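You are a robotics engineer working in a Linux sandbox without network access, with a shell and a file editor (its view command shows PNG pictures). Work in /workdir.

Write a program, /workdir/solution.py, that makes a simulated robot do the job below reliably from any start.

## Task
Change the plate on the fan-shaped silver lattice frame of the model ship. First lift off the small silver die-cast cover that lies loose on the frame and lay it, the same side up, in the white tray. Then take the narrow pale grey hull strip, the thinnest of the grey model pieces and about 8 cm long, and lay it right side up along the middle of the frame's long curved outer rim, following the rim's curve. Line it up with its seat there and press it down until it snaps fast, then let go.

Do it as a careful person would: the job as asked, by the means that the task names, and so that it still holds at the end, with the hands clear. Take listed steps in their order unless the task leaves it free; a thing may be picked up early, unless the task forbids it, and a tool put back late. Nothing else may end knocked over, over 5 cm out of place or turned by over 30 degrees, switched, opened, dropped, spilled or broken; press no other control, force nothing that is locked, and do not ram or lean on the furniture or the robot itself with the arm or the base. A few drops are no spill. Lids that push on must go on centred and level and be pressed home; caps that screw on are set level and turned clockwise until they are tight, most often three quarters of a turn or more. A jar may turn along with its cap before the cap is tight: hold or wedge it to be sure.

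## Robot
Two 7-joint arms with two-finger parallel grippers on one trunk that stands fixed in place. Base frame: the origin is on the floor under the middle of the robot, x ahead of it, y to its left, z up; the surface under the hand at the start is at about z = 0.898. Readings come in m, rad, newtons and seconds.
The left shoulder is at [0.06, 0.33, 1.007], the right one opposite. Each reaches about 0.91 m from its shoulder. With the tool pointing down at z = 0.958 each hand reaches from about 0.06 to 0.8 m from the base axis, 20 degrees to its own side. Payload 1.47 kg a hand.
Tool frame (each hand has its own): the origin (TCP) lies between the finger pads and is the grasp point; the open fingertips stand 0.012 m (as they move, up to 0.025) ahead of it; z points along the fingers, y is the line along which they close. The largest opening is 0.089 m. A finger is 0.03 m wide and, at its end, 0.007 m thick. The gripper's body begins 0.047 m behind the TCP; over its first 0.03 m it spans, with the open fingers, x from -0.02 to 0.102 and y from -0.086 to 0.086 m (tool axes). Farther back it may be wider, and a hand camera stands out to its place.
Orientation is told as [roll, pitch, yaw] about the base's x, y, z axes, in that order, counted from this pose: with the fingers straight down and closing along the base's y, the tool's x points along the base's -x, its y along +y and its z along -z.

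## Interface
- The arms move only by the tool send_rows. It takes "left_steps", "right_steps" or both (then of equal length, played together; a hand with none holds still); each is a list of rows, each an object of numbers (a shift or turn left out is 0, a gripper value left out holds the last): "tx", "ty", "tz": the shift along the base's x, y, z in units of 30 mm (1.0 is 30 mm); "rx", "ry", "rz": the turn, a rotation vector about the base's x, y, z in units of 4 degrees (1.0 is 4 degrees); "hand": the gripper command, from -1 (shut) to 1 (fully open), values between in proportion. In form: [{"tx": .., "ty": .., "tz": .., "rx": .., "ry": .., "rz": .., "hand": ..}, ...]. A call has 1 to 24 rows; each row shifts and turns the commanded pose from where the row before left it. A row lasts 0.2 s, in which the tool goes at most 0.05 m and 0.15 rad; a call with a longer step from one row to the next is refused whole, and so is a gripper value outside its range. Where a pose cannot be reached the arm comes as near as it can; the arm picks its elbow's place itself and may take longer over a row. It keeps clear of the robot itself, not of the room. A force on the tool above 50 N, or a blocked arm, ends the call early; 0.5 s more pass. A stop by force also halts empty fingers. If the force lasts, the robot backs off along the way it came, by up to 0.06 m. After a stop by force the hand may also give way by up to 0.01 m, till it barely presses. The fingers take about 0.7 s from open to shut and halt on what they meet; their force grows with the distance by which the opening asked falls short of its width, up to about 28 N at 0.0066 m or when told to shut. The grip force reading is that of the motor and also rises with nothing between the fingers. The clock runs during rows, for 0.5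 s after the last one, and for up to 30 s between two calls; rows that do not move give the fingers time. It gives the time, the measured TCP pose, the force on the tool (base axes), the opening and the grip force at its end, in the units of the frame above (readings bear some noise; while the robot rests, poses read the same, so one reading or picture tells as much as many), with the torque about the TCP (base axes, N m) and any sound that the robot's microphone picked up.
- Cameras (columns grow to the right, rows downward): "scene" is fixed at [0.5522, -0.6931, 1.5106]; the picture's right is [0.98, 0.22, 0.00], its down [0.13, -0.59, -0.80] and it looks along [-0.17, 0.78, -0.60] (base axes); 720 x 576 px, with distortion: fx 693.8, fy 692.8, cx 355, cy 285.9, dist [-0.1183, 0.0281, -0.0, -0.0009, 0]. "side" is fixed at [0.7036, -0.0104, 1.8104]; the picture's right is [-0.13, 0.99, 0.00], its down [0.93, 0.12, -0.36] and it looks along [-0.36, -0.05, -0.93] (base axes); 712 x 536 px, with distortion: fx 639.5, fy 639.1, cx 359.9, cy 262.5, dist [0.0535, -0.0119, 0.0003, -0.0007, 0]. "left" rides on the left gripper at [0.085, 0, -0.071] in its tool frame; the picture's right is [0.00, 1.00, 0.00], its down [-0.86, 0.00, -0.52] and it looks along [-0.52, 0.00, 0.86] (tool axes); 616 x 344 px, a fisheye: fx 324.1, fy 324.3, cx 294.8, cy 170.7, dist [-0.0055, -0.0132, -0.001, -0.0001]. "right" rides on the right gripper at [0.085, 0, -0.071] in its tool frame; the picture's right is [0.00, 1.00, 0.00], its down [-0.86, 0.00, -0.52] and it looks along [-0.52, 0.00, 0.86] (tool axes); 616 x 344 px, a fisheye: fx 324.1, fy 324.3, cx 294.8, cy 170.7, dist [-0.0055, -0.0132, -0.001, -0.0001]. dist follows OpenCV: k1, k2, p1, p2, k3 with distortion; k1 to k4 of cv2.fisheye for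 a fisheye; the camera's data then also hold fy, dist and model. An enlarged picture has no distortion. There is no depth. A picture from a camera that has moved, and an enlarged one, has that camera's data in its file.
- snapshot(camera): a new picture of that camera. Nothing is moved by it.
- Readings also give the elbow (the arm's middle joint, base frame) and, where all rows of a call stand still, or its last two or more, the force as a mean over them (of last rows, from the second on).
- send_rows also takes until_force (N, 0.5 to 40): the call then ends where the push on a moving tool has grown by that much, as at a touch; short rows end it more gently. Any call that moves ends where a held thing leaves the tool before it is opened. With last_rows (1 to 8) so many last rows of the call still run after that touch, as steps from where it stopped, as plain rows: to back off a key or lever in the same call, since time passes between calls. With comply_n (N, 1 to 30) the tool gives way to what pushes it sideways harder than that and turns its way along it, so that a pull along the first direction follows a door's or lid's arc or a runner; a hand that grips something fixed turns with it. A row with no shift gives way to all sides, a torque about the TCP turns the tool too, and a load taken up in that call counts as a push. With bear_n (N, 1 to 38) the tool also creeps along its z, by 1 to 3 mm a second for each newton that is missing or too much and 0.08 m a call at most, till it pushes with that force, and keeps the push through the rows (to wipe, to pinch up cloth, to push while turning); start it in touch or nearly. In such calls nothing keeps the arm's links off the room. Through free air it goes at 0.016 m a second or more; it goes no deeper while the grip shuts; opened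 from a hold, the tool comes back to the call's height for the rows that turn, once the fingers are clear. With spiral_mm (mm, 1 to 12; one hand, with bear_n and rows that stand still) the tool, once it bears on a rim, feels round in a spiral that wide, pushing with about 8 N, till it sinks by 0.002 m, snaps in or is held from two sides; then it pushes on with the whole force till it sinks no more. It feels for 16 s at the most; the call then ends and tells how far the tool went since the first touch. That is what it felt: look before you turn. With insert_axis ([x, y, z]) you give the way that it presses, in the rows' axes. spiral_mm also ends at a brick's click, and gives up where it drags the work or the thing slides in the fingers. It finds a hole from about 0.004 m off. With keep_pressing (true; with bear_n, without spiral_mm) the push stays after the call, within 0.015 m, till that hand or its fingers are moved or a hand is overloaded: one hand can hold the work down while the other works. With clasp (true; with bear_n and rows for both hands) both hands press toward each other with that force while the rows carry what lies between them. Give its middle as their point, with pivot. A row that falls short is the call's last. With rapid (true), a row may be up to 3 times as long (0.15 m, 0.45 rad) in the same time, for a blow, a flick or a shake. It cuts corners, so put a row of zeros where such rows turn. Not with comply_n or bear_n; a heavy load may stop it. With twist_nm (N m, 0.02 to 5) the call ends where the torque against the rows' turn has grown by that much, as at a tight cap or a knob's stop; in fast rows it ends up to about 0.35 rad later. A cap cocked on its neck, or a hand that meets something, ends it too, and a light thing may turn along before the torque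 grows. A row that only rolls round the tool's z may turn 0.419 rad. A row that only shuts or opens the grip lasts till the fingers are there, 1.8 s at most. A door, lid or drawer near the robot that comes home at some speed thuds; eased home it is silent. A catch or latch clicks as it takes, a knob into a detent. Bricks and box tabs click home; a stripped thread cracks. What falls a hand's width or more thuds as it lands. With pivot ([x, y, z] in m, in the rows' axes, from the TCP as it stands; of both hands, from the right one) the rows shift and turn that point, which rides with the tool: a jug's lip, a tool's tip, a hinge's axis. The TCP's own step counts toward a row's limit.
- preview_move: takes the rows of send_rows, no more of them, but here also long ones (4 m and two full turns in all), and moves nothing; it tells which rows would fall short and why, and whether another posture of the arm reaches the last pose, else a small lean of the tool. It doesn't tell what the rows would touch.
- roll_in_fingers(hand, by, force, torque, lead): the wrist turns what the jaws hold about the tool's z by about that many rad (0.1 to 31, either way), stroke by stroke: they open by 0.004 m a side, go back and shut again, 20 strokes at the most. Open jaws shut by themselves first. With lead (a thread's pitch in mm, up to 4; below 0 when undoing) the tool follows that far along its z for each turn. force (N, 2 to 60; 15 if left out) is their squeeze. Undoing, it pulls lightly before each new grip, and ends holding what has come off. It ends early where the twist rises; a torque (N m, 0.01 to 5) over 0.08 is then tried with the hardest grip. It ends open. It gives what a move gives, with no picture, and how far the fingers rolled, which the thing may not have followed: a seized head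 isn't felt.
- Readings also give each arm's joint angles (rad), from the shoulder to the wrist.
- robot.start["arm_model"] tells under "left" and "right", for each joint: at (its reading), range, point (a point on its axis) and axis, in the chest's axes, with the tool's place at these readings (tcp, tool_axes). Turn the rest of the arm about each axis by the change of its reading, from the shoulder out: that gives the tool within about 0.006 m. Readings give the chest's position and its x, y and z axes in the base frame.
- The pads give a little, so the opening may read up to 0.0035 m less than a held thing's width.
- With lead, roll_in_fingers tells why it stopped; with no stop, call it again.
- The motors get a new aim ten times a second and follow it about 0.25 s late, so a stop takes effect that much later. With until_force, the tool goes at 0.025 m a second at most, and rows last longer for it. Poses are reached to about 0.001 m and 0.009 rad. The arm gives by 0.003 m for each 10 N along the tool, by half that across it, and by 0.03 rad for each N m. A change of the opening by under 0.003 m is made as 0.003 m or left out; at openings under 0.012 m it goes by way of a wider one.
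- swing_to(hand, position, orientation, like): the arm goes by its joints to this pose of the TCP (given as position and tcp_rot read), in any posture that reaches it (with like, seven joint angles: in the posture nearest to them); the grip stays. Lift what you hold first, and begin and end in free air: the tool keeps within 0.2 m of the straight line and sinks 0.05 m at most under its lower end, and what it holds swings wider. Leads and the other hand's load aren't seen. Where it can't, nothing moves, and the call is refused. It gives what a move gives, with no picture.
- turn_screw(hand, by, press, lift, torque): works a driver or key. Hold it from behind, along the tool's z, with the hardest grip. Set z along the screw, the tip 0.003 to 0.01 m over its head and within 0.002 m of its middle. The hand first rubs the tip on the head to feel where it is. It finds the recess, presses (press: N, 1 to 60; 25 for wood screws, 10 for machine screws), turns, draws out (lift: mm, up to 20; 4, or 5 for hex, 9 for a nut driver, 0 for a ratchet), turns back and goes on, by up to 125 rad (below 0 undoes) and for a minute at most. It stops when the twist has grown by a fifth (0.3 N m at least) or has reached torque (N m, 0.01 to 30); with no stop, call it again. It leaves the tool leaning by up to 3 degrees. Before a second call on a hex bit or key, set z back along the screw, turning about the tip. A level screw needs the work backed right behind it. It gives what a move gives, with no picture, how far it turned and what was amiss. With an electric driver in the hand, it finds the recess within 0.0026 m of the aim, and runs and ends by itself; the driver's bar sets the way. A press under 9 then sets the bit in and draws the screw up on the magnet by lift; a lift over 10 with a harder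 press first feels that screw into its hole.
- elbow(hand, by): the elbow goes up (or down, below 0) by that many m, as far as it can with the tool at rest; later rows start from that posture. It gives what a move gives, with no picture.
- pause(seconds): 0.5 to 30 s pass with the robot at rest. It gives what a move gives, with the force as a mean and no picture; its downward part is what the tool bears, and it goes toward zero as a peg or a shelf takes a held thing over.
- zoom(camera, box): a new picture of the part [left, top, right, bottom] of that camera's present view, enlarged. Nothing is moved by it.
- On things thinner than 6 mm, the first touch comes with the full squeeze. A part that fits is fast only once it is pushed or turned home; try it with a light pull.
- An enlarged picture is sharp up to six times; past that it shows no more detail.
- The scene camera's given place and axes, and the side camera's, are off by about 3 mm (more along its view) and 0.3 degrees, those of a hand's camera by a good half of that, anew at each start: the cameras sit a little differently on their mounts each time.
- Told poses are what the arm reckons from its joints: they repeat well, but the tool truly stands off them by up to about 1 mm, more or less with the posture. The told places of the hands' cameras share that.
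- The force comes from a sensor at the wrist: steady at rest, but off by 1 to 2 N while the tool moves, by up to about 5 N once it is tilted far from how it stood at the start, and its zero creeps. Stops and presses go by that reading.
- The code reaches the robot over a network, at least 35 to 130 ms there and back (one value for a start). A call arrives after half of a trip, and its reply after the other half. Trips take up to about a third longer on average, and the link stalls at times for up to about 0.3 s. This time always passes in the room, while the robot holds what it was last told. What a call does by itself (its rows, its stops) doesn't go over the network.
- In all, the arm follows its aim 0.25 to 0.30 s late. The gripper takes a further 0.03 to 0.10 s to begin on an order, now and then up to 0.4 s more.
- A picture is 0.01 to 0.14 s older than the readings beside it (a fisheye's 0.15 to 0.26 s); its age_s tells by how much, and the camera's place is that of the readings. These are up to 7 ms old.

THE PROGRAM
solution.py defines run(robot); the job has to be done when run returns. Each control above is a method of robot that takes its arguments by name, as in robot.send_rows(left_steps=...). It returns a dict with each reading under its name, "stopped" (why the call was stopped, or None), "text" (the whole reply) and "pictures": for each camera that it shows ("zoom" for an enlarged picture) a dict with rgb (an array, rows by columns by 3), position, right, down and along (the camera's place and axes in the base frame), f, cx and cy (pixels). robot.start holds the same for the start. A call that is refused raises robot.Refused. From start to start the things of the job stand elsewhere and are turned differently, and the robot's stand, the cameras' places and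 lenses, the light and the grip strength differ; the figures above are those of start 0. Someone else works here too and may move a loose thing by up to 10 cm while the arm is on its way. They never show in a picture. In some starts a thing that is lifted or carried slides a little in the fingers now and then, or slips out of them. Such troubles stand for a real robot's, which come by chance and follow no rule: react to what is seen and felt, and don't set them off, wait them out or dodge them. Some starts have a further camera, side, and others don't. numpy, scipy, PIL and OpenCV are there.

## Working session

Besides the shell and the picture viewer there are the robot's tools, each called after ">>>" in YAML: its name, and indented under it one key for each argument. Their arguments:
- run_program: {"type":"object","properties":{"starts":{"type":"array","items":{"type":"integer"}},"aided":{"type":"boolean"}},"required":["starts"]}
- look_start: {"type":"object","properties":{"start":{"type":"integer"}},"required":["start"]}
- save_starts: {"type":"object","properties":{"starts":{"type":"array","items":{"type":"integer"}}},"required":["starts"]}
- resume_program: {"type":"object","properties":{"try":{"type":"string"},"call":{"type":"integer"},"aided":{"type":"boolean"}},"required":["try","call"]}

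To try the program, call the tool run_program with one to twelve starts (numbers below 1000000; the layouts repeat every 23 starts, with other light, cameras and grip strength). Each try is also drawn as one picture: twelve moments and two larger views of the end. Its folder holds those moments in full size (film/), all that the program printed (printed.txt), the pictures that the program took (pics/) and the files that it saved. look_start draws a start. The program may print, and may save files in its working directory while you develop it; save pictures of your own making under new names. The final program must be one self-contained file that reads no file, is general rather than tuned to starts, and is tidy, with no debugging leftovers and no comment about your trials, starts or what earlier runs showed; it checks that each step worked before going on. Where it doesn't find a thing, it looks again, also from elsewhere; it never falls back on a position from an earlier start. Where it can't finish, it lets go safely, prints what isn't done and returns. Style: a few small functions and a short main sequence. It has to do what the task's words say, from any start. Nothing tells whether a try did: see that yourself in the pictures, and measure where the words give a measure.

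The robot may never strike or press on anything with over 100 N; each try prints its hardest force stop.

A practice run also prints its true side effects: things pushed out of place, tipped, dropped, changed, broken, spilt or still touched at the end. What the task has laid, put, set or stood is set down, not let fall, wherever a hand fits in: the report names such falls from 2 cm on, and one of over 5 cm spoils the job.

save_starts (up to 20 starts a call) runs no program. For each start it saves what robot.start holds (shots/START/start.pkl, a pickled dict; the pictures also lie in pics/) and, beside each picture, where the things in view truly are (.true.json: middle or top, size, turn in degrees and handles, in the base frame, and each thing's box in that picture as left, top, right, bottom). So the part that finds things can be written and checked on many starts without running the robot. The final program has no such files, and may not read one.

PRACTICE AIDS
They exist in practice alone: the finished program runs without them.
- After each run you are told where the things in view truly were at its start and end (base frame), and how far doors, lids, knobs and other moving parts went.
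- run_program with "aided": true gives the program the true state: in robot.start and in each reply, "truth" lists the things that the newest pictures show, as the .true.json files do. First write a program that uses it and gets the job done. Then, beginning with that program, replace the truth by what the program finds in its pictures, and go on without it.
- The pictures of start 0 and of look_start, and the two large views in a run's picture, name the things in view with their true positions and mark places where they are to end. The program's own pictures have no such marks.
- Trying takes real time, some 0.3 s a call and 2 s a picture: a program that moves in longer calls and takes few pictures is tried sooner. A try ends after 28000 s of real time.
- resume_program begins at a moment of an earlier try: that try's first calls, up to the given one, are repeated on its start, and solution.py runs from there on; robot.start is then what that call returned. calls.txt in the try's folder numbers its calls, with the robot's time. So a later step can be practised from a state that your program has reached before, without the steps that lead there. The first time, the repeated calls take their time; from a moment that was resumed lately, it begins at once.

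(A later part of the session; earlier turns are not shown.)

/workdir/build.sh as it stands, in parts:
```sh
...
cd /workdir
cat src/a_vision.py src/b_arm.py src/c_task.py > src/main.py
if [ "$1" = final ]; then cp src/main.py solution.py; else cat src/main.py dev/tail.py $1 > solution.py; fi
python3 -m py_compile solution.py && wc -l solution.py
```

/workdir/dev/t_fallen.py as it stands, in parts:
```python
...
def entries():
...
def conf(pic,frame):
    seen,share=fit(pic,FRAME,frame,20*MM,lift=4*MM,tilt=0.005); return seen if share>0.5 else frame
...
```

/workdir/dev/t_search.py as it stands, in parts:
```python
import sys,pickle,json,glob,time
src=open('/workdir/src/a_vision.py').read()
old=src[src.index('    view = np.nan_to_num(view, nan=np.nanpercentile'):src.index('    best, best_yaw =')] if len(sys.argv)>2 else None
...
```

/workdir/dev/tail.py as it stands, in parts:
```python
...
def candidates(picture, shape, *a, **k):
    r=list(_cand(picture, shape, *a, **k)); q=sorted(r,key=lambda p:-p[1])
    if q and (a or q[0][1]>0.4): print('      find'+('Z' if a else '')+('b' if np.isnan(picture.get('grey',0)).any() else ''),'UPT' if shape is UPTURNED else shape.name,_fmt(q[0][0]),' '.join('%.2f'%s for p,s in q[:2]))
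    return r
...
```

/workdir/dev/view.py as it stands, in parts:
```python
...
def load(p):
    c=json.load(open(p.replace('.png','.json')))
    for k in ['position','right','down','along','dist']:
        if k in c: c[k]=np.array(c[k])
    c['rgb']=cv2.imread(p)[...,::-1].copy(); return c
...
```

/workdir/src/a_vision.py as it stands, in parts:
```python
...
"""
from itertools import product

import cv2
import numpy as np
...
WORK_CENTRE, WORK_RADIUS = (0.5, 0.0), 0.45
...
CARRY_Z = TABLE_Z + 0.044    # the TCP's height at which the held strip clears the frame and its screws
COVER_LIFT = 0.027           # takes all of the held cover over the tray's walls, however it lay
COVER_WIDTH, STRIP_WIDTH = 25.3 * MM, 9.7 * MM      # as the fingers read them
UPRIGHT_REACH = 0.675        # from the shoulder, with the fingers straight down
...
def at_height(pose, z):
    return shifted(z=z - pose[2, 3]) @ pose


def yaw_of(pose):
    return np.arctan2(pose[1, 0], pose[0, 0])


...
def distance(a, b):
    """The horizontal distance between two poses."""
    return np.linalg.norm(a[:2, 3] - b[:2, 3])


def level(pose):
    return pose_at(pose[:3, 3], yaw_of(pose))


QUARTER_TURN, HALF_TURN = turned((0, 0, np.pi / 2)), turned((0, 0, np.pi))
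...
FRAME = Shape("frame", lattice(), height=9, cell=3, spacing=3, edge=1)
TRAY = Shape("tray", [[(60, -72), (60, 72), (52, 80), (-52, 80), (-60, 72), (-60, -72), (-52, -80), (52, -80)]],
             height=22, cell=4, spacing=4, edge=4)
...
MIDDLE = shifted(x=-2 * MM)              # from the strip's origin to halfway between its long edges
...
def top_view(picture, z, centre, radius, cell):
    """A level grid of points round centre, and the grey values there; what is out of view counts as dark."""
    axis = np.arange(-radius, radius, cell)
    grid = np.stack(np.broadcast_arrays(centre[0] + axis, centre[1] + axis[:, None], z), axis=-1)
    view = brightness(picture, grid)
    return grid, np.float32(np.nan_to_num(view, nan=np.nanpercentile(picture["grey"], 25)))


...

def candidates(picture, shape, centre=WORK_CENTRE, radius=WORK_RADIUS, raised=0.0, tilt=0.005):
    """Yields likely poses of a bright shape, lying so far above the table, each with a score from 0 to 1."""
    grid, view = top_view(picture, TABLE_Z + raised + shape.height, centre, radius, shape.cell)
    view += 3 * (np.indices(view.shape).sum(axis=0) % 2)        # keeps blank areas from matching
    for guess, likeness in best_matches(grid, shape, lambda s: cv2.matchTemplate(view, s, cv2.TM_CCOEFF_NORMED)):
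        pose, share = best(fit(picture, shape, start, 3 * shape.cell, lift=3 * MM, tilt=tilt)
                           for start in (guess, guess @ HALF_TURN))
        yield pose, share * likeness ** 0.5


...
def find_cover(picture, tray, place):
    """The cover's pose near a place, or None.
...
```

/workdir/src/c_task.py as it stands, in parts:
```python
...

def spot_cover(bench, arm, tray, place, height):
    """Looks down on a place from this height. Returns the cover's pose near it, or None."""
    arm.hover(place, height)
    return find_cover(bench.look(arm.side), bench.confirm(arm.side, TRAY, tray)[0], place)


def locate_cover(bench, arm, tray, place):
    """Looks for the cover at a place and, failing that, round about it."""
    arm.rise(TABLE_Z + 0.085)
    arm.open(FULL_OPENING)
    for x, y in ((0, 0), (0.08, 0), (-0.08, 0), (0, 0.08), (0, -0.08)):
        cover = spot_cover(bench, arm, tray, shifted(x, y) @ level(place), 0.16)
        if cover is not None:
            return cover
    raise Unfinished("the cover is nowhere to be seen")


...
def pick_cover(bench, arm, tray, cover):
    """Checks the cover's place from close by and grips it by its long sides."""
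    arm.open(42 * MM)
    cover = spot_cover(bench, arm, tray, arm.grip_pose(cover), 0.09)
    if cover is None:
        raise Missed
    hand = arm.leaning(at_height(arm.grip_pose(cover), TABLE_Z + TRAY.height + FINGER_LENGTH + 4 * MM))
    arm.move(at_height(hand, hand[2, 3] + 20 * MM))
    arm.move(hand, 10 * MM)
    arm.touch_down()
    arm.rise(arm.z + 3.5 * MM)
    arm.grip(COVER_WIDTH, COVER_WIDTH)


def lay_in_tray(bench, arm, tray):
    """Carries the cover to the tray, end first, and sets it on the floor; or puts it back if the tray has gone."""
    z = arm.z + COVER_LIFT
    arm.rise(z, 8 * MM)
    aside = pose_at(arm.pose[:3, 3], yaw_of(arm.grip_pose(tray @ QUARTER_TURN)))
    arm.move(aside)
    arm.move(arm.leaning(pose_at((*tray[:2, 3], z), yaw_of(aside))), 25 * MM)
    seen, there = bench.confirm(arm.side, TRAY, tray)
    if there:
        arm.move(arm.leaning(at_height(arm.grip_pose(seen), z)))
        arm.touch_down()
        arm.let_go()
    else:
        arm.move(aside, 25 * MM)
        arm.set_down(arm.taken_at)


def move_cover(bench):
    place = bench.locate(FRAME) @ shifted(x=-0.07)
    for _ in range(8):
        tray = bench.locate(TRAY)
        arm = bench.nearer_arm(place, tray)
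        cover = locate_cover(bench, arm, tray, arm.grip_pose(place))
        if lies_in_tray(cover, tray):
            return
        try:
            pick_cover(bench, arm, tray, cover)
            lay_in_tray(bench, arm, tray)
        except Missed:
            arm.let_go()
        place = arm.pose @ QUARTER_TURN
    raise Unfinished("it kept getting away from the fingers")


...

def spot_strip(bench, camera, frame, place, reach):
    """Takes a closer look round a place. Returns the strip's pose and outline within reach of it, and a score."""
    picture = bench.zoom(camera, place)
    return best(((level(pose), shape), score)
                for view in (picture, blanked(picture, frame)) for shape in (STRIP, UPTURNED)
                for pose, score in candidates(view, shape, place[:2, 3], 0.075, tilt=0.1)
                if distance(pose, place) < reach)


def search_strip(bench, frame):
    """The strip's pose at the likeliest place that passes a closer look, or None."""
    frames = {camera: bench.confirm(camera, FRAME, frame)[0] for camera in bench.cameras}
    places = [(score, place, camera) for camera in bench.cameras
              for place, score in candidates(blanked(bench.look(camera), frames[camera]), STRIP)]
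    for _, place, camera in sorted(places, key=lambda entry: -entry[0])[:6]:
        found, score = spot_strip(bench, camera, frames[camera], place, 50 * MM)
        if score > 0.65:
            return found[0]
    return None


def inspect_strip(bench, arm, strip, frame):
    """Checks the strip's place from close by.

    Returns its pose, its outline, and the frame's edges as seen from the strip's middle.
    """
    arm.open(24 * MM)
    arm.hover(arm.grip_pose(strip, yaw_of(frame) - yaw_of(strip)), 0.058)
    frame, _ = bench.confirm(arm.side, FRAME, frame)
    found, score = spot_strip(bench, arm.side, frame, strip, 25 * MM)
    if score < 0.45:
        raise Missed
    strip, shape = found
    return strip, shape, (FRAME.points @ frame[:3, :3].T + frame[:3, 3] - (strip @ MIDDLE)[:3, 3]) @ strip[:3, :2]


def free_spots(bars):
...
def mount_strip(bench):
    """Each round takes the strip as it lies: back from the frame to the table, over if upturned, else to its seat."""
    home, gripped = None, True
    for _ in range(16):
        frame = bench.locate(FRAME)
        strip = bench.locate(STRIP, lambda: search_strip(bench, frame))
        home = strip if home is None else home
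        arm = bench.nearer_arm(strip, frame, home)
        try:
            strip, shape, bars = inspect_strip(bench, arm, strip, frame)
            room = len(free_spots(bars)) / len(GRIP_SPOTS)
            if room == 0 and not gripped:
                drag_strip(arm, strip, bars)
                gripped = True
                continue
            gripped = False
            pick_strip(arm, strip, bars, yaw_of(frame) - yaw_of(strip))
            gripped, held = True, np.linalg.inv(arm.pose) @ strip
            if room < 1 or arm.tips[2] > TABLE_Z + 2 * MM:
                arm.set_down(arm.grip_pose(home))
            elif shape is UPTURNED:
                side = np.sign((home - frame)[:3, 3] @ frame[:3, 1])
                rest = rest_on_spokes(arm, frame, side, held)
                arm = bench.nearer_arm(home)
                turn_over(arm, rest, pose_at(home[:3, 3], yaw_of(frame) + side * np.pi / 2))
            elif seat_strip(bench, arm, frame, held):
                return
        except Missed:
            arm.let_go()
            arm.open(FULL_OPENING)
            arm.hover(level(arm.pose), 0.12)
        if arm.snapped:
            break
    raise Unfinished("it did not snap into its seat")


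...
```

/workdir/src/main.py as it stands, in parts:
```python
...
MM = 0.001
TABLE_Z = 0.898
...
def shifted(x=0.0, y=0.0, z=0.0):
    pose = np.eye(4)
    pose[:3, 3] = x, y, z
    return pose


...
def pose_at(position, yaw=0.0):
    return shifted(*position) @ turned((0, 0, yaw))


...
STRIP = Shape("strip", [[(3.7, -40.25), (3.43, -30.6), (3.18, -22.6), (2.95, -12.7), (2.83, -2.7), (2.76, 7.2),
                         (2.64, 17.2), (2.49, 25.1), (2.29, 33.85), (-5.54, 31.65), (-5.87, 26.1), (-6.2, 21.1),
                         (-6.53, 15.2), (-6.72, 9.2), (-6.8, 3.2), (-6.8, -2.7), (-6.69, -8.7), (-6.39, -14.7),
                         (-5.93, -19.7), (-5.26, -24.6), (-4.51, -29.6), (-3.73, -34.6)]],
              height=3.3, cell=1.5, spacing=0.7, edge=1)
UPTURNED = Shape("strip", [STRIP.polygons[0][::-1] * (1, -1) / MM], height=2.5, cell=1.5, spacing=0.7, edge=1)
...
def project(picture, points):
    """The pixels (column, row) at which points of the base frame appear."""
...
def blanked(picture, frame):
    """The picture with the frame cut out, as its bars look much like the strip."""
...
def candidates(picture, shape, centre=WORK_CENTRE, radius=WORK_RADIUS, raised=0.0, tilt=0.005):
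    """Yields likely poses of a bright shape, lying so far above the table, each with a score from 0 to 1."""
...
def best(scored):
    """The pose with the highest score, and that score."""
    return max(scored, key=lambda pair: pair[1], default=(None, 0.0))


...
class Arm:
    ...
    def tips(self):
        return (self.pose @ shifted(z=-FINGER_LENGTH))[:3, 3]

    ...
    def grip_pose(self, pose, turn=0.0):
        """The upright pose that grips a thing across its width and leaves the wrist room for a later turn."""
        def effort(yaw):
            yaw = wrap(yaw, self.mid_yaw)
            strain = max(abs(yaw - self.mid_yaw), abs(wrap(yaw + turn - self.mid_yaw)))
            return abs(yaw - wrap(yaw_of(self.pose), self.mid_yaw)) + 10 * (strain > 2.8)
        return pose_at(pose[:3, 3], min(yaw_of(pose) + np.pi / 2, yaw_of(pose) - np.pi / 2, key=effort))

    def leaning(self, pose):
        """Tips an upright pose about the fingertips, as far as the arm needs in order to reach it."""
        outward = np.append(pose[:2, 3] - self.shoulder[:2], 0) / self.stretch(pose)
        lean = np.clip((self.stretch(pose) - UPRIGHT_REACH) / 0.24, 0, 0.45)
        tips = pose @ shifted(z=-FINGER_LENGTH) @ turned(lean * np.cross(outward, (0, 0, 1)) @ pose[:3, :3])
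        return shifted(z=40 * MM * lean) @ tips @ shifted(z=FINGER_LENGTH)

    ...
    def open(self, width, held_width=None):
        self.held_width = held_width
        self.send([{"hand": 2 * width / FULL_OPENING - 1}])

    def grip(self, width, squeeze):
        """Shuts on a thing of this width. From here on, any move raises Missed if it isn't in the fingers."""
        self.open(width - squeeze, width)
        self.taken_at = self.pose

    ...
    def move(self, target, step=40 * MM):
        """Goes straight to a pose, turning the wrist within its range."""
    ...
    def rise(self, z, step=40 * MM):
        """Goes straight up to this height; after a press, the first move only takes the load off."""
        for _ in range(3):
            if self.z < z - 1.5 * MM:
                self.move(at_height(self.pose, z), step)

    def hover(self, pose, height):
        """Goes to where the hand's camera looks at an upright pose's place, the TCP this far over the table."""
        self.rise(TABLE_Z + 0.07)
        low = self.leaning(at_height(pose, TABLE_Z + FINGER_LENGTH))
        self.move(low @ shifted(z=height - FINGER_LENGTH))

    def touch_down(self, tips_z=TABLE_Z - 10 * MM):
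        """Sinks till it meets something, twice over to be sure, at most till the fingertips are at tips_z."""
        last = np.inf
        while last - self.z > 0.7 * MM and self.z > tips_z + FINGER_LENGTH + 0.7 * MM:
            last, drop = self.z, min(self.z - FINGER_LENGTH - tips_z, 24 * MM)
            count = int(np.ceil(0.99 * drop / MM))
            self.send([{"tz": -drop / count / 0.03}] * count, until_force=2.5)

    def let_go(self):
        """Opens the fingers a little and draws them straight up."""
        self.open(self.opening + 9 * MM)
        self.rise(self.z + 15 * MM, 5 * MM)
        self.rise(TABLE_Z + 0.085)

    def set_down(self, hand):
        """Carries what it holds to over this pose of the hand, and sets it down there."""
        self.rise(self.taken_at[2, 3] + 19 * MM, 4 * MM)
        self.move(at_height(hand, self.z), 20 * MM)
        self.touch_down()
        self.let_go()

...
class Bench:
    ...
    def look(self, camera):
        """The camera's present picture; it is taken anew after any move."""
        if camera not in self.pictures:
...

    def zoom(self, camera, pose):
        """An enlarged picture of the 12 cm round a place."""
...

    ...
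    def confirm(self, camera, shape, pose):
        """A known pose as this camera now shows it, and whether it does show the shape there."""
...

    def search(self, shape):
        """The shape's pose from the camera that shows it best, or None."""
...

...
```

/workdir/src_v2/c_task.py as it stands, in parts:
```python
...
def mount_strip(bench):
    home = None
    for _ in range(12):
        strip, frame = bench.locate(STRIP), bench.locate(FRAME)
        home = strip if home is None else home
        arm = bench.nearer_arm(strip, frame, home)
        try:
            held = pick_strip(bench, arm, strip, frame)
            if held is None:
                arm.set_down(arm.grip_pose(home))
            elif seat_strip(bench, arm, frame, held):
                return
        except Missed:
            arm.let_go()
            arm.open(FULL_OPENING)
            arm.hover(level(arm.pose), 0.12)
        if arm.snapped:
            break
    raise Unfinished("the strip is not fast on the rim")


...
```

View /tmp/a.png

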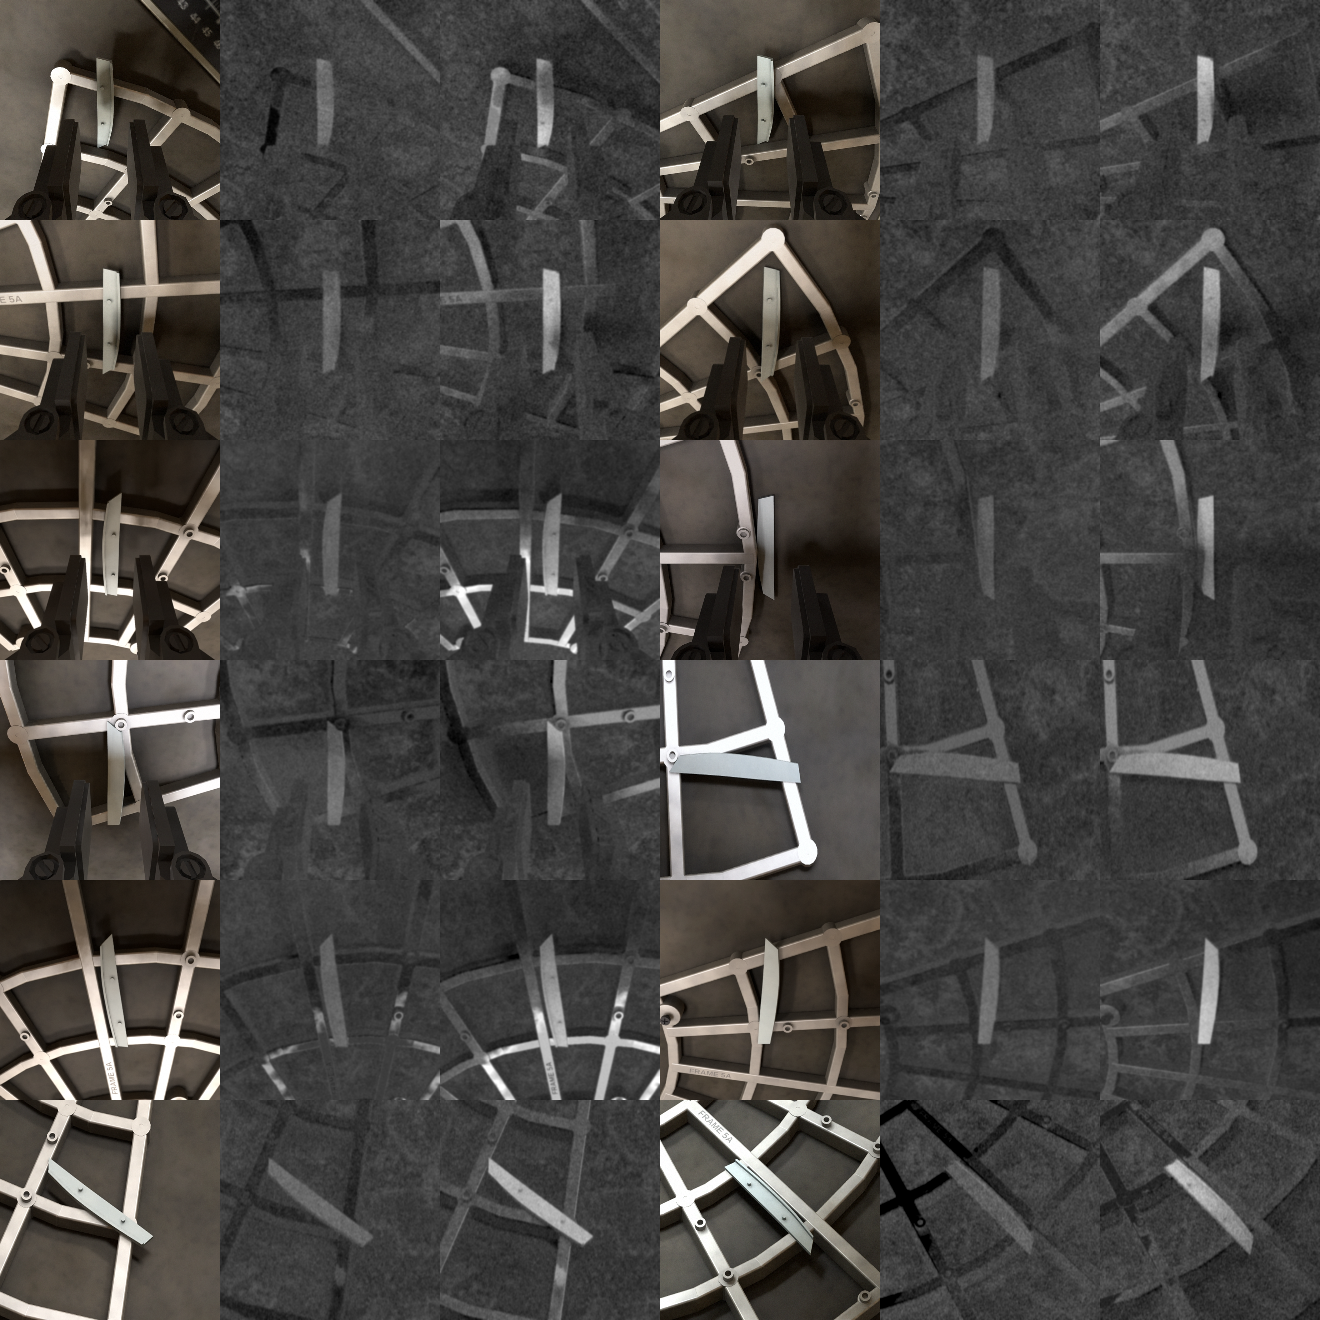

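```bash
cd /workdir && nproc && cat > dev/t_green.py <<'E'
exec(open('/workdir/dev/t_fallen.py').read().split("def one")[0])
def greenish(picture,a=0.58,s=1.0,gain=10,base=20,top=250):
    rgb=cv2.GaussianBlur(np.float32(picture['rgb']),(0,0),s)
    green,grey=rgb@np.float32((-a,1,a-1)),rgb.mean(axis=2)
    green-=grey*np.median(green/(grey+5))
    return {**picture,'grey':np.clip(base+gain*green*(rgb.max(axis=2)<top),0,150)}
def one(i):
    e=E[i]; c=np.array(e['truth'][0]); out=[]
    for cam in [k for k in ('near',e['side'],'scene','side') if k in e['zoom']]:
        z=e['zoom'][cam]; row=[]
        for view in (greenish(z,0.55,1.5),greenish(z,0.62,1.5)):
            r=[(s,sh is UPTURNED,np.linalg.norm((p@shifted(-1.55*MM,3.2*MM*(1 if sh is UPTURNED else -1)))[:2,3]-c[:2])) for sh in (STRIP,UPTURNED) for p,s in candidates(view,sh,c[:2],0.075,0,0.1)]
            t=max([x for x in r if x[2]<0.02],default=(0,0,0)); f=max([x[0] for x in r if x[2]>=0.02],default=0)
            row.append('%2.0f%s%2.0f/%2.0f'%(t[0]*99,',' if t[1]==(e['truth'][2]>90) else '!',t[2]*1000,f*99))
        out.append(' '.join(row))
    return '%-6s %3d %4.1f '%(e['name'],e['truth'][2],(c[2]-TABLE_Z)*1000)+' | '.join(out)
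def data():
    E=[e for e in entries() if e['truth'][0][2]>0.902 or e['name'] in ('46/11','53/0','46/1','48/8','51/3')]
    P='/workdir/runs/058_start1/pics/'
    E.append(dict(name='058/1',truth=([0.5065,0.037,0.908],0,0),side='left',frame=pose_at((0.5706,-0.0483,0.905)),full={'near':load(P+'082_left.png'),'left':load(P+'076_left.png'),'scene':load(P+'104_scene.png'),'side':load(P+'107_side.png')},zoom={'near':load(P+'083_zoom.png'),'side':load(P+'078_zoom.png')}))
    return E
if __name__=='__main__':
    cv2.setNumThreads(1); E=data()
    with Pool() as p: print('\n'.join(p.map(one,range(len(E)))))
E
time python3 dev/t_green.py
```

```text
2
46/0   170  8.0 70, 6/25 73! 3/25 | 78, 7/51 90, 7/49 | 74,16/26 81,15/37 | 24,16/19 22,16/21
46/1   178  1.0 85, 2/ 0 93, 2/15 | 87, 3/ 0 94, 3/17 | 87,12/ 0 92,12/ 0 |  0! 0/ 0  0! 0/ 0
46/2   170  7.0 80, 2/29 84, 2/30 | 83, 2/32 90, 2/33 | 85,13/31 90,14/26 |  0! 0/19 24!17/21
46/4   177 10.0 80, 2/21 85, 2/20 | 88, 3/ 0 93, 3/14 | 92,14/ 0 93,14/21 | 81, 3/26 93, 2/13
46/5   169  8.0 79, 3/21 84, 3/21 | 75, 4/19 75, 5/24 | 55,11/11 55,11/25 |  0! 0/12  0! 0/ 0
46/7   169  8.0 78, 2/28 71! 3/29 | 86, 3/36 91, 3/42 | 88,14/36 88,14/26 |  0! 0/27 37, 4/29
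46/9   169  8.0 69, 5/32 72, 5/27 | 87, 3/40 92, 3/37 | 84,14/39 89,14/27 | 27!19/33  0! 0/34
46/11  178  1.0 62, 1/35 56, 1/34 | 63, 2/29 61, 2/30 | 66,10/41 45,10/23 | 16,19/17 15,19/19
48/1   177 10.0 76, 2/15 89, 2/24 | 85, 1/16 92, 1/27 | 68, 8/ 9 76, 7/21 |  0! 0/21  0! 0/34
48/3   166  9.0 76, 2/16 62, 7/24 | 56! 3/16 61! 7/29 | 72, 5/12 84, 5/24 |  0! 0/22  0! 0/25
48/5   167  9.0 67! 4/15 61, 9/25 | 81, 0/15 87, 0/25 | 47, 9/13 53, 9/22 |  0! 0/23  0! 0/21
48/7   160  9.0 72, 2/16 76, 3/18 | 63, 0/16 82, 1/28 | 80, 3/12 80, 3/24 |  0! 0/23  0! 0/29
48/8     0  1.0 92, 1/15 97, 1/14 | 93, 2/16 95, 2/17 | 95, 4/11 95, 4/11 | 94, 3/15 97, 3/14
48/9    16  8.0 63, 1/16 79, 2/21 | 78, 2/14 88, 2/25 | 71, 4/11 76, 4/23 |  0, 0/17  0, 0/20
48/11  163  7.0 75, 3/21 75, 3/40 | 72, 3/21 78, 3/30 | 85, 5/ 9 86, 5/18 |  0! 0/15  0! 0/22
51/0   177 10.0 82, 1/17 80, 1/35 | 86, 2/21 85, 2/25 | 52, 9/29 59,10/16 |  0! 0/22  0! 0/29
51/1   177 10.0 84, 2/17 82, 2/35 | 90, 2/20 90, 2/36 | 40!13/ 0 46,10/ 0 |  0! 0/25  0! 0/22
51/3     0  1.0 95, 4/26 95, 4/31 | 95, 4/42 97, 4/49 | 62, 2/39 93, 3/35 |  0, 0/18  0, 0/22
51/4    14 10.0 84, 4/16 86, 4/24 | 96, 5/ 0 95, 5/17 | 54,15/ 0 82,14/17 |  0, 0/12  0, 0/11
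51/5    14 10.0 91, 5/21 91, 5/34 | 92, 5/16 94, 5/16 | 40!12/ 0 69,16/22 |  0, 0/10  0, 0/13
53/0     0  1.0 87, 2/12 82, 2/25 | 83, 3/10 84, 2/23 | 68, 2/ 0 81, 2/29 |  0, 0/14 10!13/ 2
058/1    0 10.0 88, 5/20 83, 5/24 | 79, 4/15 77, 4/28
real	0m28.283s
user	0m51.116s
sys	0m0.504s
```

```bash
cd /workdir && cat > dev/t_green2.py <<'E'
exec(open('/workdir/dev/t_green.py').read().split("if __name__")[0])
def one(i):
    e=E[i]; c=np.array(e['truth'][0]); out=[]
    for cam in [k for k in (e['side'],'scene','side') if k in e['full']]:
        z=e['full'][cam]; row=[]
        for view in (blanked(z,conf(z,e['frame'])),greenish(z,0.58,0.6),greenish(z,0.58,1.0)):
            r=[(s,np.linalg.norm(p[:2,3]-c[:2])) for p,s in candidates(view,STRIP)]
            t=max([x[0] for x in r if x[1]<0.025],default=0); f=max([x[0] for x in r if x[1]>=0.025],default=0)
            row.append('%2.0f/%2.0f'%(t*99,f*99))
        out.append(' '.join(row))
    return '%-6s %3d %4.1f '%(e['name'],e['truth'][2],(c[2]-TABLE_Z)*1000)+' | '.join(out)
if __name__=='__main__':
    cv2.setNumThreads(1); E=data()
    with Pool() as p: print('\n'.join(p.map(one,range(len(E)))))
E
time python3 dev/t_green2.py
```

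```text
46/0   170  8.0 66/ 4 53/39 57/38 | 70/75 74/48 76/56 |  0/65  0/65  0/78
46/1   178  1.0 80/30 54/61 66/82 | 93/71 58/43 70/55 |  0/63  0/64  0/72
46/2   170  7.0 65/36 48/48 56/48 |  0/77 55/44 57/56 |  0/66  0/75  0/77
46/4   177 10.0  0/38  0/42  0/47 |  0/73 69/42 83/56 |  0/65 63/64 75/63
46/5   169  8.0 58/38 46/62 51/61 |  0/69 64/47 76/60 |  0/67  0/68  0/76
46/7   169  8.0 66/35 61/43 66/43 |  0/70 64/48 73/56 |  0/65  0/64  0/74
46/9   169  8.0 63/36 53/37 56/35 | 74/70 59/44 74/57 |  0/65  0/69  0/73
46/11  178  1.0 66/37 44/42 50/40 |  0/72  0/44 66/52 |  0/64  0/69  0/77
48/1   177 10.0 61/38 48/38 55/31 |  0/53 68/48 75/49 |  0/47  0/60  0/57
48/3   166  9.0 45/39 45/38 46/43 |  0/55 58/46 54/51 |  0/47  0/54  0/55
48/5   167  9.0 52/38 58/24 61/33 |  0/53 56/47 61/48 |  0/47  0/45  0/65
48/7   160  9.0 57/28 36/43 38/26 |  0/54 63/46 66/50 |  0/48  0/64  0/64
48/8     0  1.0 96/40 54/77 61/79 | 97/54 74/46 82/51 | 92/50 60/43 65/57
48/9    16  8.0 49/39 44/36 49/30 |  0/54 51/46 53/48 |  0/48  0/51  0/56
48/11  163  7.0 60/50 40/27 39/15 | 75/54 59/46 67/51 |  0/49  0/63  0/69
51/0   177 10.0 46/33 54/32 60/35 |  0/54 38/55 41/68 |  0/67  0/50  0/52
51/1   177 10.0 72/68 50/34 59/36 |  0/39 41/51 37/66 |  0/67  0/59  0/49
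51/3     0  1.0 96/42 74/39 85/39 | 92/58 39/59 41/67 |  0/67  0/49  0/56
51/4    14 10.0 75/38 80/57 90/62 |  0/58 45/49 45/55 |  0/67  0/48  0/50
51/5    14 10.0 41/47 82/58 92/68 |  0/59 44/58 42/62 |  0/67  0/47  0/52
53/0     0  1.0 91/21 77/40 87/43 |  0/46 46/65 51/64 |  0/52  0/60  0/64
058/1    0 10.0  0/50 73/37 79/30 |  0/44 44/53 50/55 |  0/61 61/63 66/73
real	2m7.330s
user	3m50.481s
sys	0m3.810s
```

```bash
cd /workdir && cat > dev/t_green3.py <<'E'
exec(open('/workdir/dev/t_green.py').read().split("if __name__")[0])
import re
def one(job):
    st,d,s=job; out=[]
    for cam in ('scene','side','left'):
        fn=f'{d}/pics/000_{cam}.png'
        if not os.path.exists(fn): out.append(' '*11); continue
        z=load(fn); row=[]
        for view in (z,greenish(z,0.58,1.0)):
            r=[(q,np.linalg.norm(p[:2,3]-s[:2])) for p,q in candidates(view,STRIP)]
            t=max([x[0] for x in r if x[1]<0.025],default=0); f=max([x[0] for x in r if x[1]>=0.025],default=0)
            row.append('%2.0f/%2.0f'%(t*99,f*99))
        out.append(' '.join(row))
    zs=[]
    for fn in sorted(glob.glob(d+'/pics/*_zoom.png'))[:3]:
        z=load(fn); px=project(z,s); h,w=z['rgb'].shape[:2]
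        if not(0.3*w<px[0]<0.7*w and 0.2*h<px[1]<0.8*h): continue
        row=[]
        for view in (z,greenish(z,0.58,1.0)):
            row.append('/'.join('%2.0f'%(99*best(candidates(view,sh,s[:2],0.075,0,0.1))[1]) for sh in (STRIP,UPTURNED)))
        zs.append(('N' if np.linalg.norm(z['position']-s)<0.2 else 'F')+' '.join(row))
    return '%2d '%st+' | '.join(out+zs[:2])
if __name__=='__main__':
    cv2.setNumThreads(1); J={}
    for d in sorted(glob.glob('runs/0[2345]*_start*')):
        st=int(d.split('start')[-1])
        if st in J or not os.path.exists(d+'/log.txt'): continue
        m=re.search(r'TRUE narrow hull strip \(\[([^\]]*)\]',open(d+'/log.txt').read())
        if m and os.path.exists(d+'/pics/000_scene.png') and eval(m[1])[2]<0.9 and glob.glob(d+'/pics/*_zoom.png'): J[st]=(st,d,np.array(eval(m[1])))
    with Pool() as p: print('\n'.join(p.map(one,J.values())))
E
time python3 dev/t_green3.py
```

```text
 1 96/58 69/54 | 95/60 85/67 | 94/65 61/56 | N89/69 56/51
 4 97/41 73/50 | 97/55 84/60 | 96/65 60/83 | N93/72 92/74
 0 96/63 90/61 | 98/59 87/54 | 98/66 92/66 | N94/73 95/75
10 96/51 58/83 | 96/58 68/54 | 93/64 50/56 | N89/69 39/40
 2 96/65 35/45 | 86/50  0/70 | 96/60 34/77 | N95/72 94/74
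 3 96/54 85/43 | 96/59 78/51 | 93/73 44/72 | N94/73 92/72
 5 96/54 62/75 | 96/64 61/67 | 97/68 58/37 | N93/74 47/36
23 97/51 94/60 | 98/51 78/39 | 97/63 94/74 | N96/74 97/75
24 96/55 31/46 |  0/65  0/53 | 94/66 52/84 | N93/74 48/57
25 95/74 79/63 | 97/69 74/49 | 96/74 74/49 | N93/70 91/71
26 96/58 89/47 | 97/60 92/52 | 70/58 61/58 | N95/73 80/64
27 96/43 92/66 | 98/55 95/54 | 96/56 94/55 | N91/71 89/73
28 96/48 74/46 | 97/65 83/55 | 97/64 70/63 | N93/72 82/74
29 95/63 71/56 | 96/59 55/46 | 95/59 56/71 | N96/74 96/76
30 96/73 83/43 | 97/61 74/59 | 96/75 49/68 | N93/71 93/74 | N93/72 94/76
31 96/68 91/45 | 93/55 94/61 | 98/55 95/53 | F79/67 84/70 | N93/74 59/50
32 95/47 94/57 | 96/62 93/53 | 85/65 83/51 | F94/71 95/73 | N95/73 95/76
33 95/62 93/75 | 96/60 93/63 | 97/60 59/62 | F98/73 68/61 | N90/71 93/75
34 97/63 76/50 | 96/57 81/64 | 97/64 46/76 | F96/74 92/71 | N94/73 93/72
45 97/45 53/71 | 97/60 35/57 | 76/72 38/73 | F94/72 20/20 | N96/75 90/70
 7 97/63 77/55 | 97/47 68/48 | 98/55 89/61 | F97/76 94/68 | N89/71 91/74
46 98/72 80/54 |  0/72 66/80 | 98/68 76/71 | F94/72 91/68 | N92/71 86/69
48 96/71 94/49 | 98/53 81/51 | 98/63 49/75 | F97/74 95/72 | N96/74 92/70
51 97/58 33/60 | 97/67 67/54 | 81/68 56/58 | F92/72 49/49 | N93/74 95/74
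53 97/49 76/49 |  0/55  0/75 | 98/48 59/66 | F98/79 67/59 | N95/72 94/71
real	1m44.389s
user	3m20.480s
sys	0m2.982s
```

```bash
cd /workdir && cat > dev/t_green4.py <<'E'
exec(open('/workdir/dev/t_green.py').read().split("if __name__")[0])
def one(i):
    e=E[i]; c=np.array(e['truth'][0]); out=[]
    for cam in [k for k in ('near',e['side'],'scene') if k in e['zoom']]:
        z=e['zoom'][cam]; row=[]
        for view in (z,greenish(z,0.58,1.0),greenish(z,0.58,1.0,top=300)):
            r=[(s,sh is UPTURNED,np.linalg.norm((p@shifted(-1.55*MM,3.2*MM*(1 if sh is UPTURNED else -1)))[:2,3]-c[:2])) for sh in (STRIP,UPTURNED) for p,s in candidates(view,sh,c[:2],0.075,0,0.1)]
            t=max([x for x in r if x[2]<0.02],default=(0,0,0)); f=max([x[0] for x in r if x[2]>=0.02],default=0)
            row.append('%2.0f%s%2.0f/%2.0f'%(t[0]*99,',' if t[1]==(e['truth'][2]>90) else '!',t[2]*1000,f*99))
        out.append(' '.join(row))
    return '%-6s %3d %4.1f '%(e['name'],e['truth'][2],(c[2]-TABLE_Z)*1000)+' | '.join(out)
if __name__=='__main__':
    cv2.setNumThreads(1); E=data()
    with Pool() as p: print('\n'.join(p.map(one,range(len(E)))))
E
python3 dev/t_green4.py; sed -i 's/for view in (z,greenish(z,0.58,1.0)):/for view in (greenish(z,0.58,1.0),greenish(z,0.58,1.0,top=300)):/' dev/t_green3.py;  python3 dev/t_green3.py | grep -E "^( 1|10| 2| 5|24|31|45|51|53) "
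```

```text
46/0   170  8.0  0! 0/48 78, 4/22 77, 4/22 |  0! 0/49 81, 7/44 81, 7/44 | 31,15/51 81,15/26 80,15/26
46/1   178  1.0 91, 2/ 0 88, 2/ 0 88, 2/ 0 | 92, 3/ 0 88, 3/ 0 88, 3/ 0 | 92,12/ 0 90,12/ 0 90,12/ 0
46/2   170  7.0 74, 2/46 70, 3/28 70, 3/28 | 72, 2/35 74, 4/29 74, 4/29 | 72,14/46 90,14/30 90,14/30
46/4   177 10.0 73, 2/47 76, 2/20 76, 2/21 |  0! 0/51 90, 3/ 0 90, 3/24 | 69,14/50 92,14/ 0 92,14/15
46/5   169  8.0 71, 3/46 79, 3/21 79, 3/19 | 74, 3/51 84, 3/20 84, 3/20 | 39,19/48 56,11/ 0 56,11/ 0
46/7   169  8.0 76, 2/48 72, 3/30 72, 3/30 | 74, 3/49 85, 3/36 85, 3/36 |  0! 0/49 87,14/38 87,14/38
46/9   169  8.0 72, 3/46 71, 5/32 71, 5/32 | 80, 3/53 84, 3/42 84, 3/42 | 73,14/45 82,14/38 82,14/38
46/11  178  1.0  0! 0/61 59, 1/33 59, 1/33 |  0! 0/52 63, 2/31 63, 2/31 |  0! 0/45 67,10/23 67,10/23
48/1   177 10.0 77, 1/45 79, 1/24 79, 1/24 | 79, 1/42 84, 1/22 84, 1/22 | 80, 5/54 69, 8/12 70, 5/13
48/3   166  9.0 54, 7/51 60, 7/20 60, 7/26 | 79, 2/44 58! 7/25 58! 7/25 | 76, 4/50 58,11/15 58,11/15
48/5   167  9.0 57, 6/49 64, 6/20 64, 6/24 | 80, 0/40 81, 0/22 81, 0/24 | 51,10/53 49, 9/15 55, 9/15
48/7   160  9.0  0! 0/49 68, 2/17 53! 4/53 |  0! 0/45 60, 2/21 60, 2/21 |  0! 0/44 80, 3/17 80, 3/17
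48/8     0  1.0 96, 1/ 0 93, 1/17 93, 1/17 | 95, 1/ 0 92, 2/20 92, 2/20 | 95, 4/ 3 95, 4/15 95, 4/15
48/9    16  8.0 65, 7/49 62, 1/20 62, 1/19 | 56, 7/44 77, 2/26 77, 2/26 | 79, 4/54 66, 5/14 66, 5/14
48/11  163  7.0 64, 2/44 76, 3/42 76, 3/42 |  0! 0/44 72, 3/26 72, 3/26 | 56! 6/48 85, 4/14 85, 4/13
51/0   177 10.0  0! 0/53 84, 1/28 66, 1/43 |  0! 0/44 87, 2/16 75, 2/38 | 21,15/48 49!11/ 0 48,10/ 0
51/1   177 10.0 64, 2/48 87, 2/28 77, 2/28 | 41!17/60 91, 2/30 90, 2/36 | 70,12/47 50, 9/ 0 54,11/ 0
51/3     0  1.0 84, 4/53 94, 4/23 94, 4/26 | 81, 4/56 96, 4/43 96, 4/43 | 82, 4/41 72, 2/34 72, 2/34
51/4    14 10.0 64, 4/45 85, 4/22 85, 4/14 | 55! 9/46 94, 5/15 94, 5/15 |  0, 0/62 58,14/ 0 58,14/ 0
51/5    14 10.0 61, 5/52 90, 5/21 90, 5/21 | 79, 6/46 93, 5/19 93, 5/19 | 67,14/63 44,19/ 0 47,13/ 0
53/0     0  1.0 48! 2/49 86, 2/15 86, 2/15 | 67, 3/47 83, 3/15 83, 3/15 | 79, 2/47 75, 2/ 0 75, 2/33
058/1    0 10.0  0, 0/53 85, 5/23 83, 5/35
 1 69/54 69/54 | 85/67 85/67 | 61/56 61/56 | N56/51 92/73
10 58/83 58/77 | 68/54 68/54 | 50/56 50/67 | N39/40 41/38
 2 35/45 35/45 |  0/70  0/70 | 34/77 34/77 | N94/74 94/74
 5 62/75 62/72 | 61/67 61/67 | 58/37 58/37 | N47/36 30/28
24 31/46 31/46 |  0/53  0/53 | 52/84 52/84 | N48/57 82/64
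31 91/45 91/45 | 94/61 94/61 | 95/53 95/53 | F84/70 84/70 | N59/50 93/72
45 53/71 53/71 | 35/57 35/57 | 38/73 38/73 | F20/20 22/21 | N90/70 90/70
51 33/60 33/54 | 67/54 67/54 | 56/58 56/58 | F49/49 49/49 | N95/74 95/74
53 76/49 76/50 |  0/75  0/75 | 59/66 59/66 | F67/59 67/59 | N94/71 94/71
```

```bash
cd /workdir && cp -r src src_v4 && python3 - <<'E'
import re
a=open('src/a_vision.py').read(); c=open('src/c_task.py').read()
def sub(s,old,new):
    assert s.count(old)==1,(s.count(old),old); return s.replace(old,new)
def fn(s,name,new):
    m=re.search(r'^def %s\(.*?(?=^def |^# ---|^class |\Z)'%name,s,re.S|re.M); return s[:m.start()]+(new.strip('\n')+'\n\n\n' if new else '')+s[m.end():]
a=fn(a,'blanked','''
def strip_views(picture):
    """Two ways of seeing the strip, each with the score that it must reach.

    On the bare table it is simply bright; among the frame's bars only its greenish tint tells it apart.
    """
    rgb = cv2.GaussianBlur(np.float32(picture["rgb"]), (0, 0), 1)
    tint, grey = rgb @ np.float32((-0.58, 1, -0.42)), rgb.mean(axis=2)
    tint = (tint - grey * np.median(tint / (grey + 5))) * (rgb.max(axis=2) < 250)
    return (picture, 0.75), ({**picture, "grey": np.clip(20 + 10 * tint, 0, 150)}, 0.55)
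''')
a=sub(a,'from itertools import product\n\n','')
a=sub(a,'''radius=WORK_RADIUS, raised=0.0, tilt=0.005):
    """Yields likely poses of a bright shape, lying so far above the table, each with a score from 0 to 1."""
    grid, view = top_view(picture, TABLE_Z + raised + shape.height,''','''radius=WORK_RADIUS, tilt=0.005):
    """Yields likely poses of a bright shape that lies on the table, each with a score from 0 to 1."""
    grid, view = top_view(picture, TABLE_Z + shape.height,''')
a=sub(a,"COVER_LIFT = 0.027           # takes all of the held cover over the tray's walls, however it lay\n","OVER_TRAY_Z = TABLE_Z + 0.061    # and that at which the held cover clears the tray's walls\n")
c=fn(c,'spot_cover','''
def spot_cover(bench, arm, tray, place, height, aside=(0, 0)):
    """Looks down on a place from this height. Returns the cover's pose near it, or None."""
    arm.hover(shifted(*aside) @ place, height)
    return find_cover(bench.look(arm.side), bench.confirm(arm.side, TRAY, tray)[0], place)
''')
c=sub(c,'''    """Looks for the cover at a place and, failing that, round about it."""''','''    """Looks for the cover from over a place and, failing that, from round about it."""''')
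c=sub(c,'''    for x, y in ((0, 0), (0.08, 0), (-0.08, 0), (0, 0.08), (0, -0.08)):
        cover = spot_cover(bench, arm, tray, shifted(x, y) @ level(place), 0.16)''','''    for aside in ((0, 0), (0.08, 0), (-0.08, 0), (0, 0.08), (0, -0.08)):
        cover = spot_cover(bench, arm, tray, place, 0.16, aside)''')
c=sub(c,'arm.grip(COVER_WIDTH, COVER_WIDTH)','arm.grip(COVER_WIDTH, 7 * MM)')
c=fn(c,'lay_in_tray','''
def lay_in_tray(bench, arm, tray):
    """Carries the cover low up to the tray, takes it over the wall end first and sets it on the floor.

    If the tray has gone meanwhile, it puts the cover back.
    """
    low, high, way = arm.z + 14 * MM, max(arm.z + 25 * MM, OVER_TRAY_Z), (arm.pose - tray)[:3, 3]
    clear = (TRAY.polygons[0].max(axis=0) + 54 * MM) / np.abs(way[:2] @ tray[:2, :2])
    end_first = arm.grip_pose(tray if clear.argmin() else tray @ QUARTER_TURN)
    if clear.min() < 1:
        arm.rise(low, 7 * MM)
        arm.move(arm.leaning(at_height(shifted(*way * clear.min()) @ end_first, low)), 20 * MM)
    arm.rise(high, 8 * MM)
    arm.move(arm.leaning(at_height(end_first, high)), 25 * MM)
    tray, there = bench.confirm(arm.side, TRAY, tray)
    if not there:
        return arm.set_down(arm.taken_at)
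    arm.move(arm.leaning(at_height(arm.grip_pose(tray), high)))
    arm.touch_down()
    arm.let_go()
''')
c=sub(c,'for _ in range(8):\n        tray','for _ in range(12):\n        tray')
c=fn(c,'spot_strip','''
def spot_strip(bench, camera, place, reach):
    """Takes a closer look round a place. Returns the strip's pose and outline within reach of it, or None."""
    for view, needed in strip_views(bench.zoom(camera, place)):
        found, score = best(((level(pose), shape), score) for shape in (STRIP, UPTURNED)
                            for pose, score in candidates(view, shape, place[:2, 3], 0.075, tilt=0.1)
                            if distance(pose, place) < reach)
        if score > needed:
            return found
    return None
''')
c=fn(c,'search_strip','''
def search_strip(bench, regions):
    """Searches one region after another. Returns the likeliest place that passes a closer look, or None."""
    for region in regions:
        places = [(needed - score, place, camera) for camera in bench.cameras
                  for view, needed in strip_views(bench.look(camera))
                  for place, score in candidates(view, STRIP, *region)]
        for _, place, camera in sorted(places, key=lambda entry: entry[0])[:6]:
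            if found := spot_strip(bench, camera, place, 50 * MM):
                return found[0]
    return None
''')
c=fn(c,'inspect_strip','''
def inspect_strip(bench, arm, strip, frame):
    """Checks the strip's place from close by.

    Returns its pose, its outline, and the frame's edges as seen from the strip's middle.
    """
    arm.open(24 * MM)
    for height in (0.058, 0.11):
        arm.hover(arm.grip_pose(strip, yaw_of(frame) - yaw_of(strip)), height)
        if found := spot_strip(bench, arm.side, strip, 25 * MM):
            (strip, shape), (frame, _) = found, bench.confirm(arm.side, FRAME, frame)
            edges = FRAME.points @ frame[:3, :3].T + frame[:3, 3]
            return strip, shape, (edges - (strip @ MIDDLE)[:3, 3]) @ strip[:3, :2]
    raise Missed
''')
c=sub(c,"home, gripped = None, True\n","home, gripped, nearby = None, True, []\n")
c=sub(c,"search_strip(bench, frame))","search_strip(bench, [*nearby, (WORK_CENTRE, WORK_RADIUS)]))")
c=sub(c,'''        if arm.snapped:
            break
''','''        if arm.snapped:
            break
        nearby = [(arm.tips[:2], 0.15)]
''')
c=sub(c,'''                gripped = True
                continue
''','''                gripped, nearby = True, [(arm.tips[:2], 0.15)]
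                continue
''')
open('src/a_vision.py','w').write(a); open('src/c_task.py','w').write(c)
t=open('dev/tail.py').read()
t=t.replace("if q and (a or q[0][1]>0.4): print('      find'+('Z' if a else '')+('b' if np.isnan(picture.get('grey',0)).any() else '')","Z=bool(k)\n    if q and (Z or q[0][1]>0.4): print('      find'+('Z' if Z else '')+('g' if picture.get('grey',np.zeros(1)).dtype==np.float32 else '')")
open('dev/tail.py','w').write(t)
E
./build.sh && cat > dev/t_clutter.py <<'E'
exec(open('/workdir/dev/view.py').read())
from multiprocessing import Pool
def one(fn):
    z=load(fn); ray=z['along']; h,w=z['rgb'].shape[:2]
    d=ray+z['right']*(w/2-z['cx'])/z['f']+z['down']*(h/2-z['cy'])/z['f']; c=z['position']+d*(TABLE_Z-z['position'][2])/d[2]
    o=[best(x for sh in (STRIP,UPTURNED) for x in candidates(v,sh,c[:2],0.075,tilt=0.1)) for v,n in strip_views(z)]
    return np.linalg.norm(c[:2]-(0.5065,0.037))<0.07,'%s (%.0f %.0f) %.2f %.2f'%(fn[-12:-9],*c[:2]*1000,o[0][1],o[1][1])
cv2.setNumThreads(1)
with Pool() as p: R=p.map(one,sorted(glob.glob('runs/058_start1/pics/*_zoom.png'))[2:])
print('near true:',[r[1] for r in R if r[0]]); print('others:',sorted([r[1] for r in R if not r[0]],key=lambda s:-float(s.split()[-1]))[:14], max(float(r[1].split()[-2]) for r in R if not r[0]))
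E
python3 dev/t_clutter.py
```

```text
834 solution.py
near true: ['078 (504 60) 0.49 0.77', '083 (509 44) 0.47 0.87', '122 (515 46) 0.65 0.87', '127 (512 53) 0.50 0.90', '166 (511 83) 0.72 0.87', '171 (511 55) 0.51 0.88', '215 (516 39) 0.65 0.85', '219 (512 53) 0.49 0.87', '234 (506 59) 0.56 0.92']
others: ['094 (811 -10) 0.51 0.57', '163 (811 -10) 0.51 0.56', '189 (811 -10) 0.48 0.56', '139 (811 -10) 0.49 0.55', '255 (811 -10) 0.48 0.55', '120 (811 -10) 0.49 0.53', '214 (811 -10) 0.51 0.53', '231 (811 -10) 0.48 0.53', '268 (811 -10) 0.51 0.52', '278 (811 -10) 0.51 0.49', '292 (811 -10) 0.51 0.47', '108 (811 -10) 0.48 0.46', '152 (811 -10) 0.51 0.45', '203 (811 -10) 0.51 0.45'] 0.6
```

```bash
cd /workdir && cat > dev/ed.py <<'E'
import re
def sub(s,old,new):
    assert s.count(old)==1,(s.count(old),old); return s.replace(old,new)
def fn(s,name,new):
    m=re.search(r'^def %s\(.*?(?=^def |^# ---|^class |\Z)'%name,s,re.S|re.M); return s[:m.start()]+(new.strip('\n')+'\n\n\n' if new else '')+s[m.end():]
a=open('/workdir/src/a_vision.py').read(); b=open('/workdir/src/b_arm.py').read(); c=open('/workdir/src/c_task.py').read()
def save():
    for n,s in (('a_vision',a),('b_arm',b),('c_task',c)): open('/workdir/src/%s.py'%n,'w').write(s.rstrip('\n')+'\n')
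E
python3 - <<'E'
exec(open('/workdir/dev/ed.py').read())
c=sub(c,'def spot_strip(bench, camera, place, reach):','def spot_strip(bench, camera, place, reach, margin=0.0):')
c=sub(c,'if score > needed:','if score > needed + margin:')
c=fn(c,'search_strip','''
def search_strip(bench, last):
    """Searches near the strip's last place, if any, and then, more strictly, everywhere. Returns its pose or None."""
    nearby = [] if last is None else [(last[:2, 3], 0.15, 0.0)]
    for centre, radius, margin in [*nearby, (WORK_CENTRE, WORK_RADIUS, 0.1)]:
        places = [(needed - score, place, camera) for camera in bench.cameras
                  for view, needed in strip_views(bench.look(camera))
                  for place, score in candidates(view, STRIP, centre, radius)]
        for _, place, camera in sorted(places, key=lambda entry: entry[0])[:6]:
            if found := spot_strip(bench, camera, place, 50 * MM, margin):
                return found[0]
    return None
''')
c=sub(c,"home, gripped, nearby = None, True, []\n","home, last, gripped = None, None, True\n")
c=sub(c,"search_strip(bench, [*nearby, (WORK_CENTRE, WORK_RADIUS)]))","search_strip(bench, last))")
c=sub(c,"        nearby = [(arm.tips[:2], 0.15)]\n","        last = arm.pose\n")
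c=sub(c,"gripped, nearby = True, [(arm.tips[:2], 0.15)]","gripped, last = True, arm.pose")
save()
E
./build.sh; grep -n "nanpercentile" src/a_vision.py
```

```text
835 solution.py
210:    return grid, np.float32(np.nan_to_num(view, nan=np.nanpercentile(picture["grey"], 25)))
```

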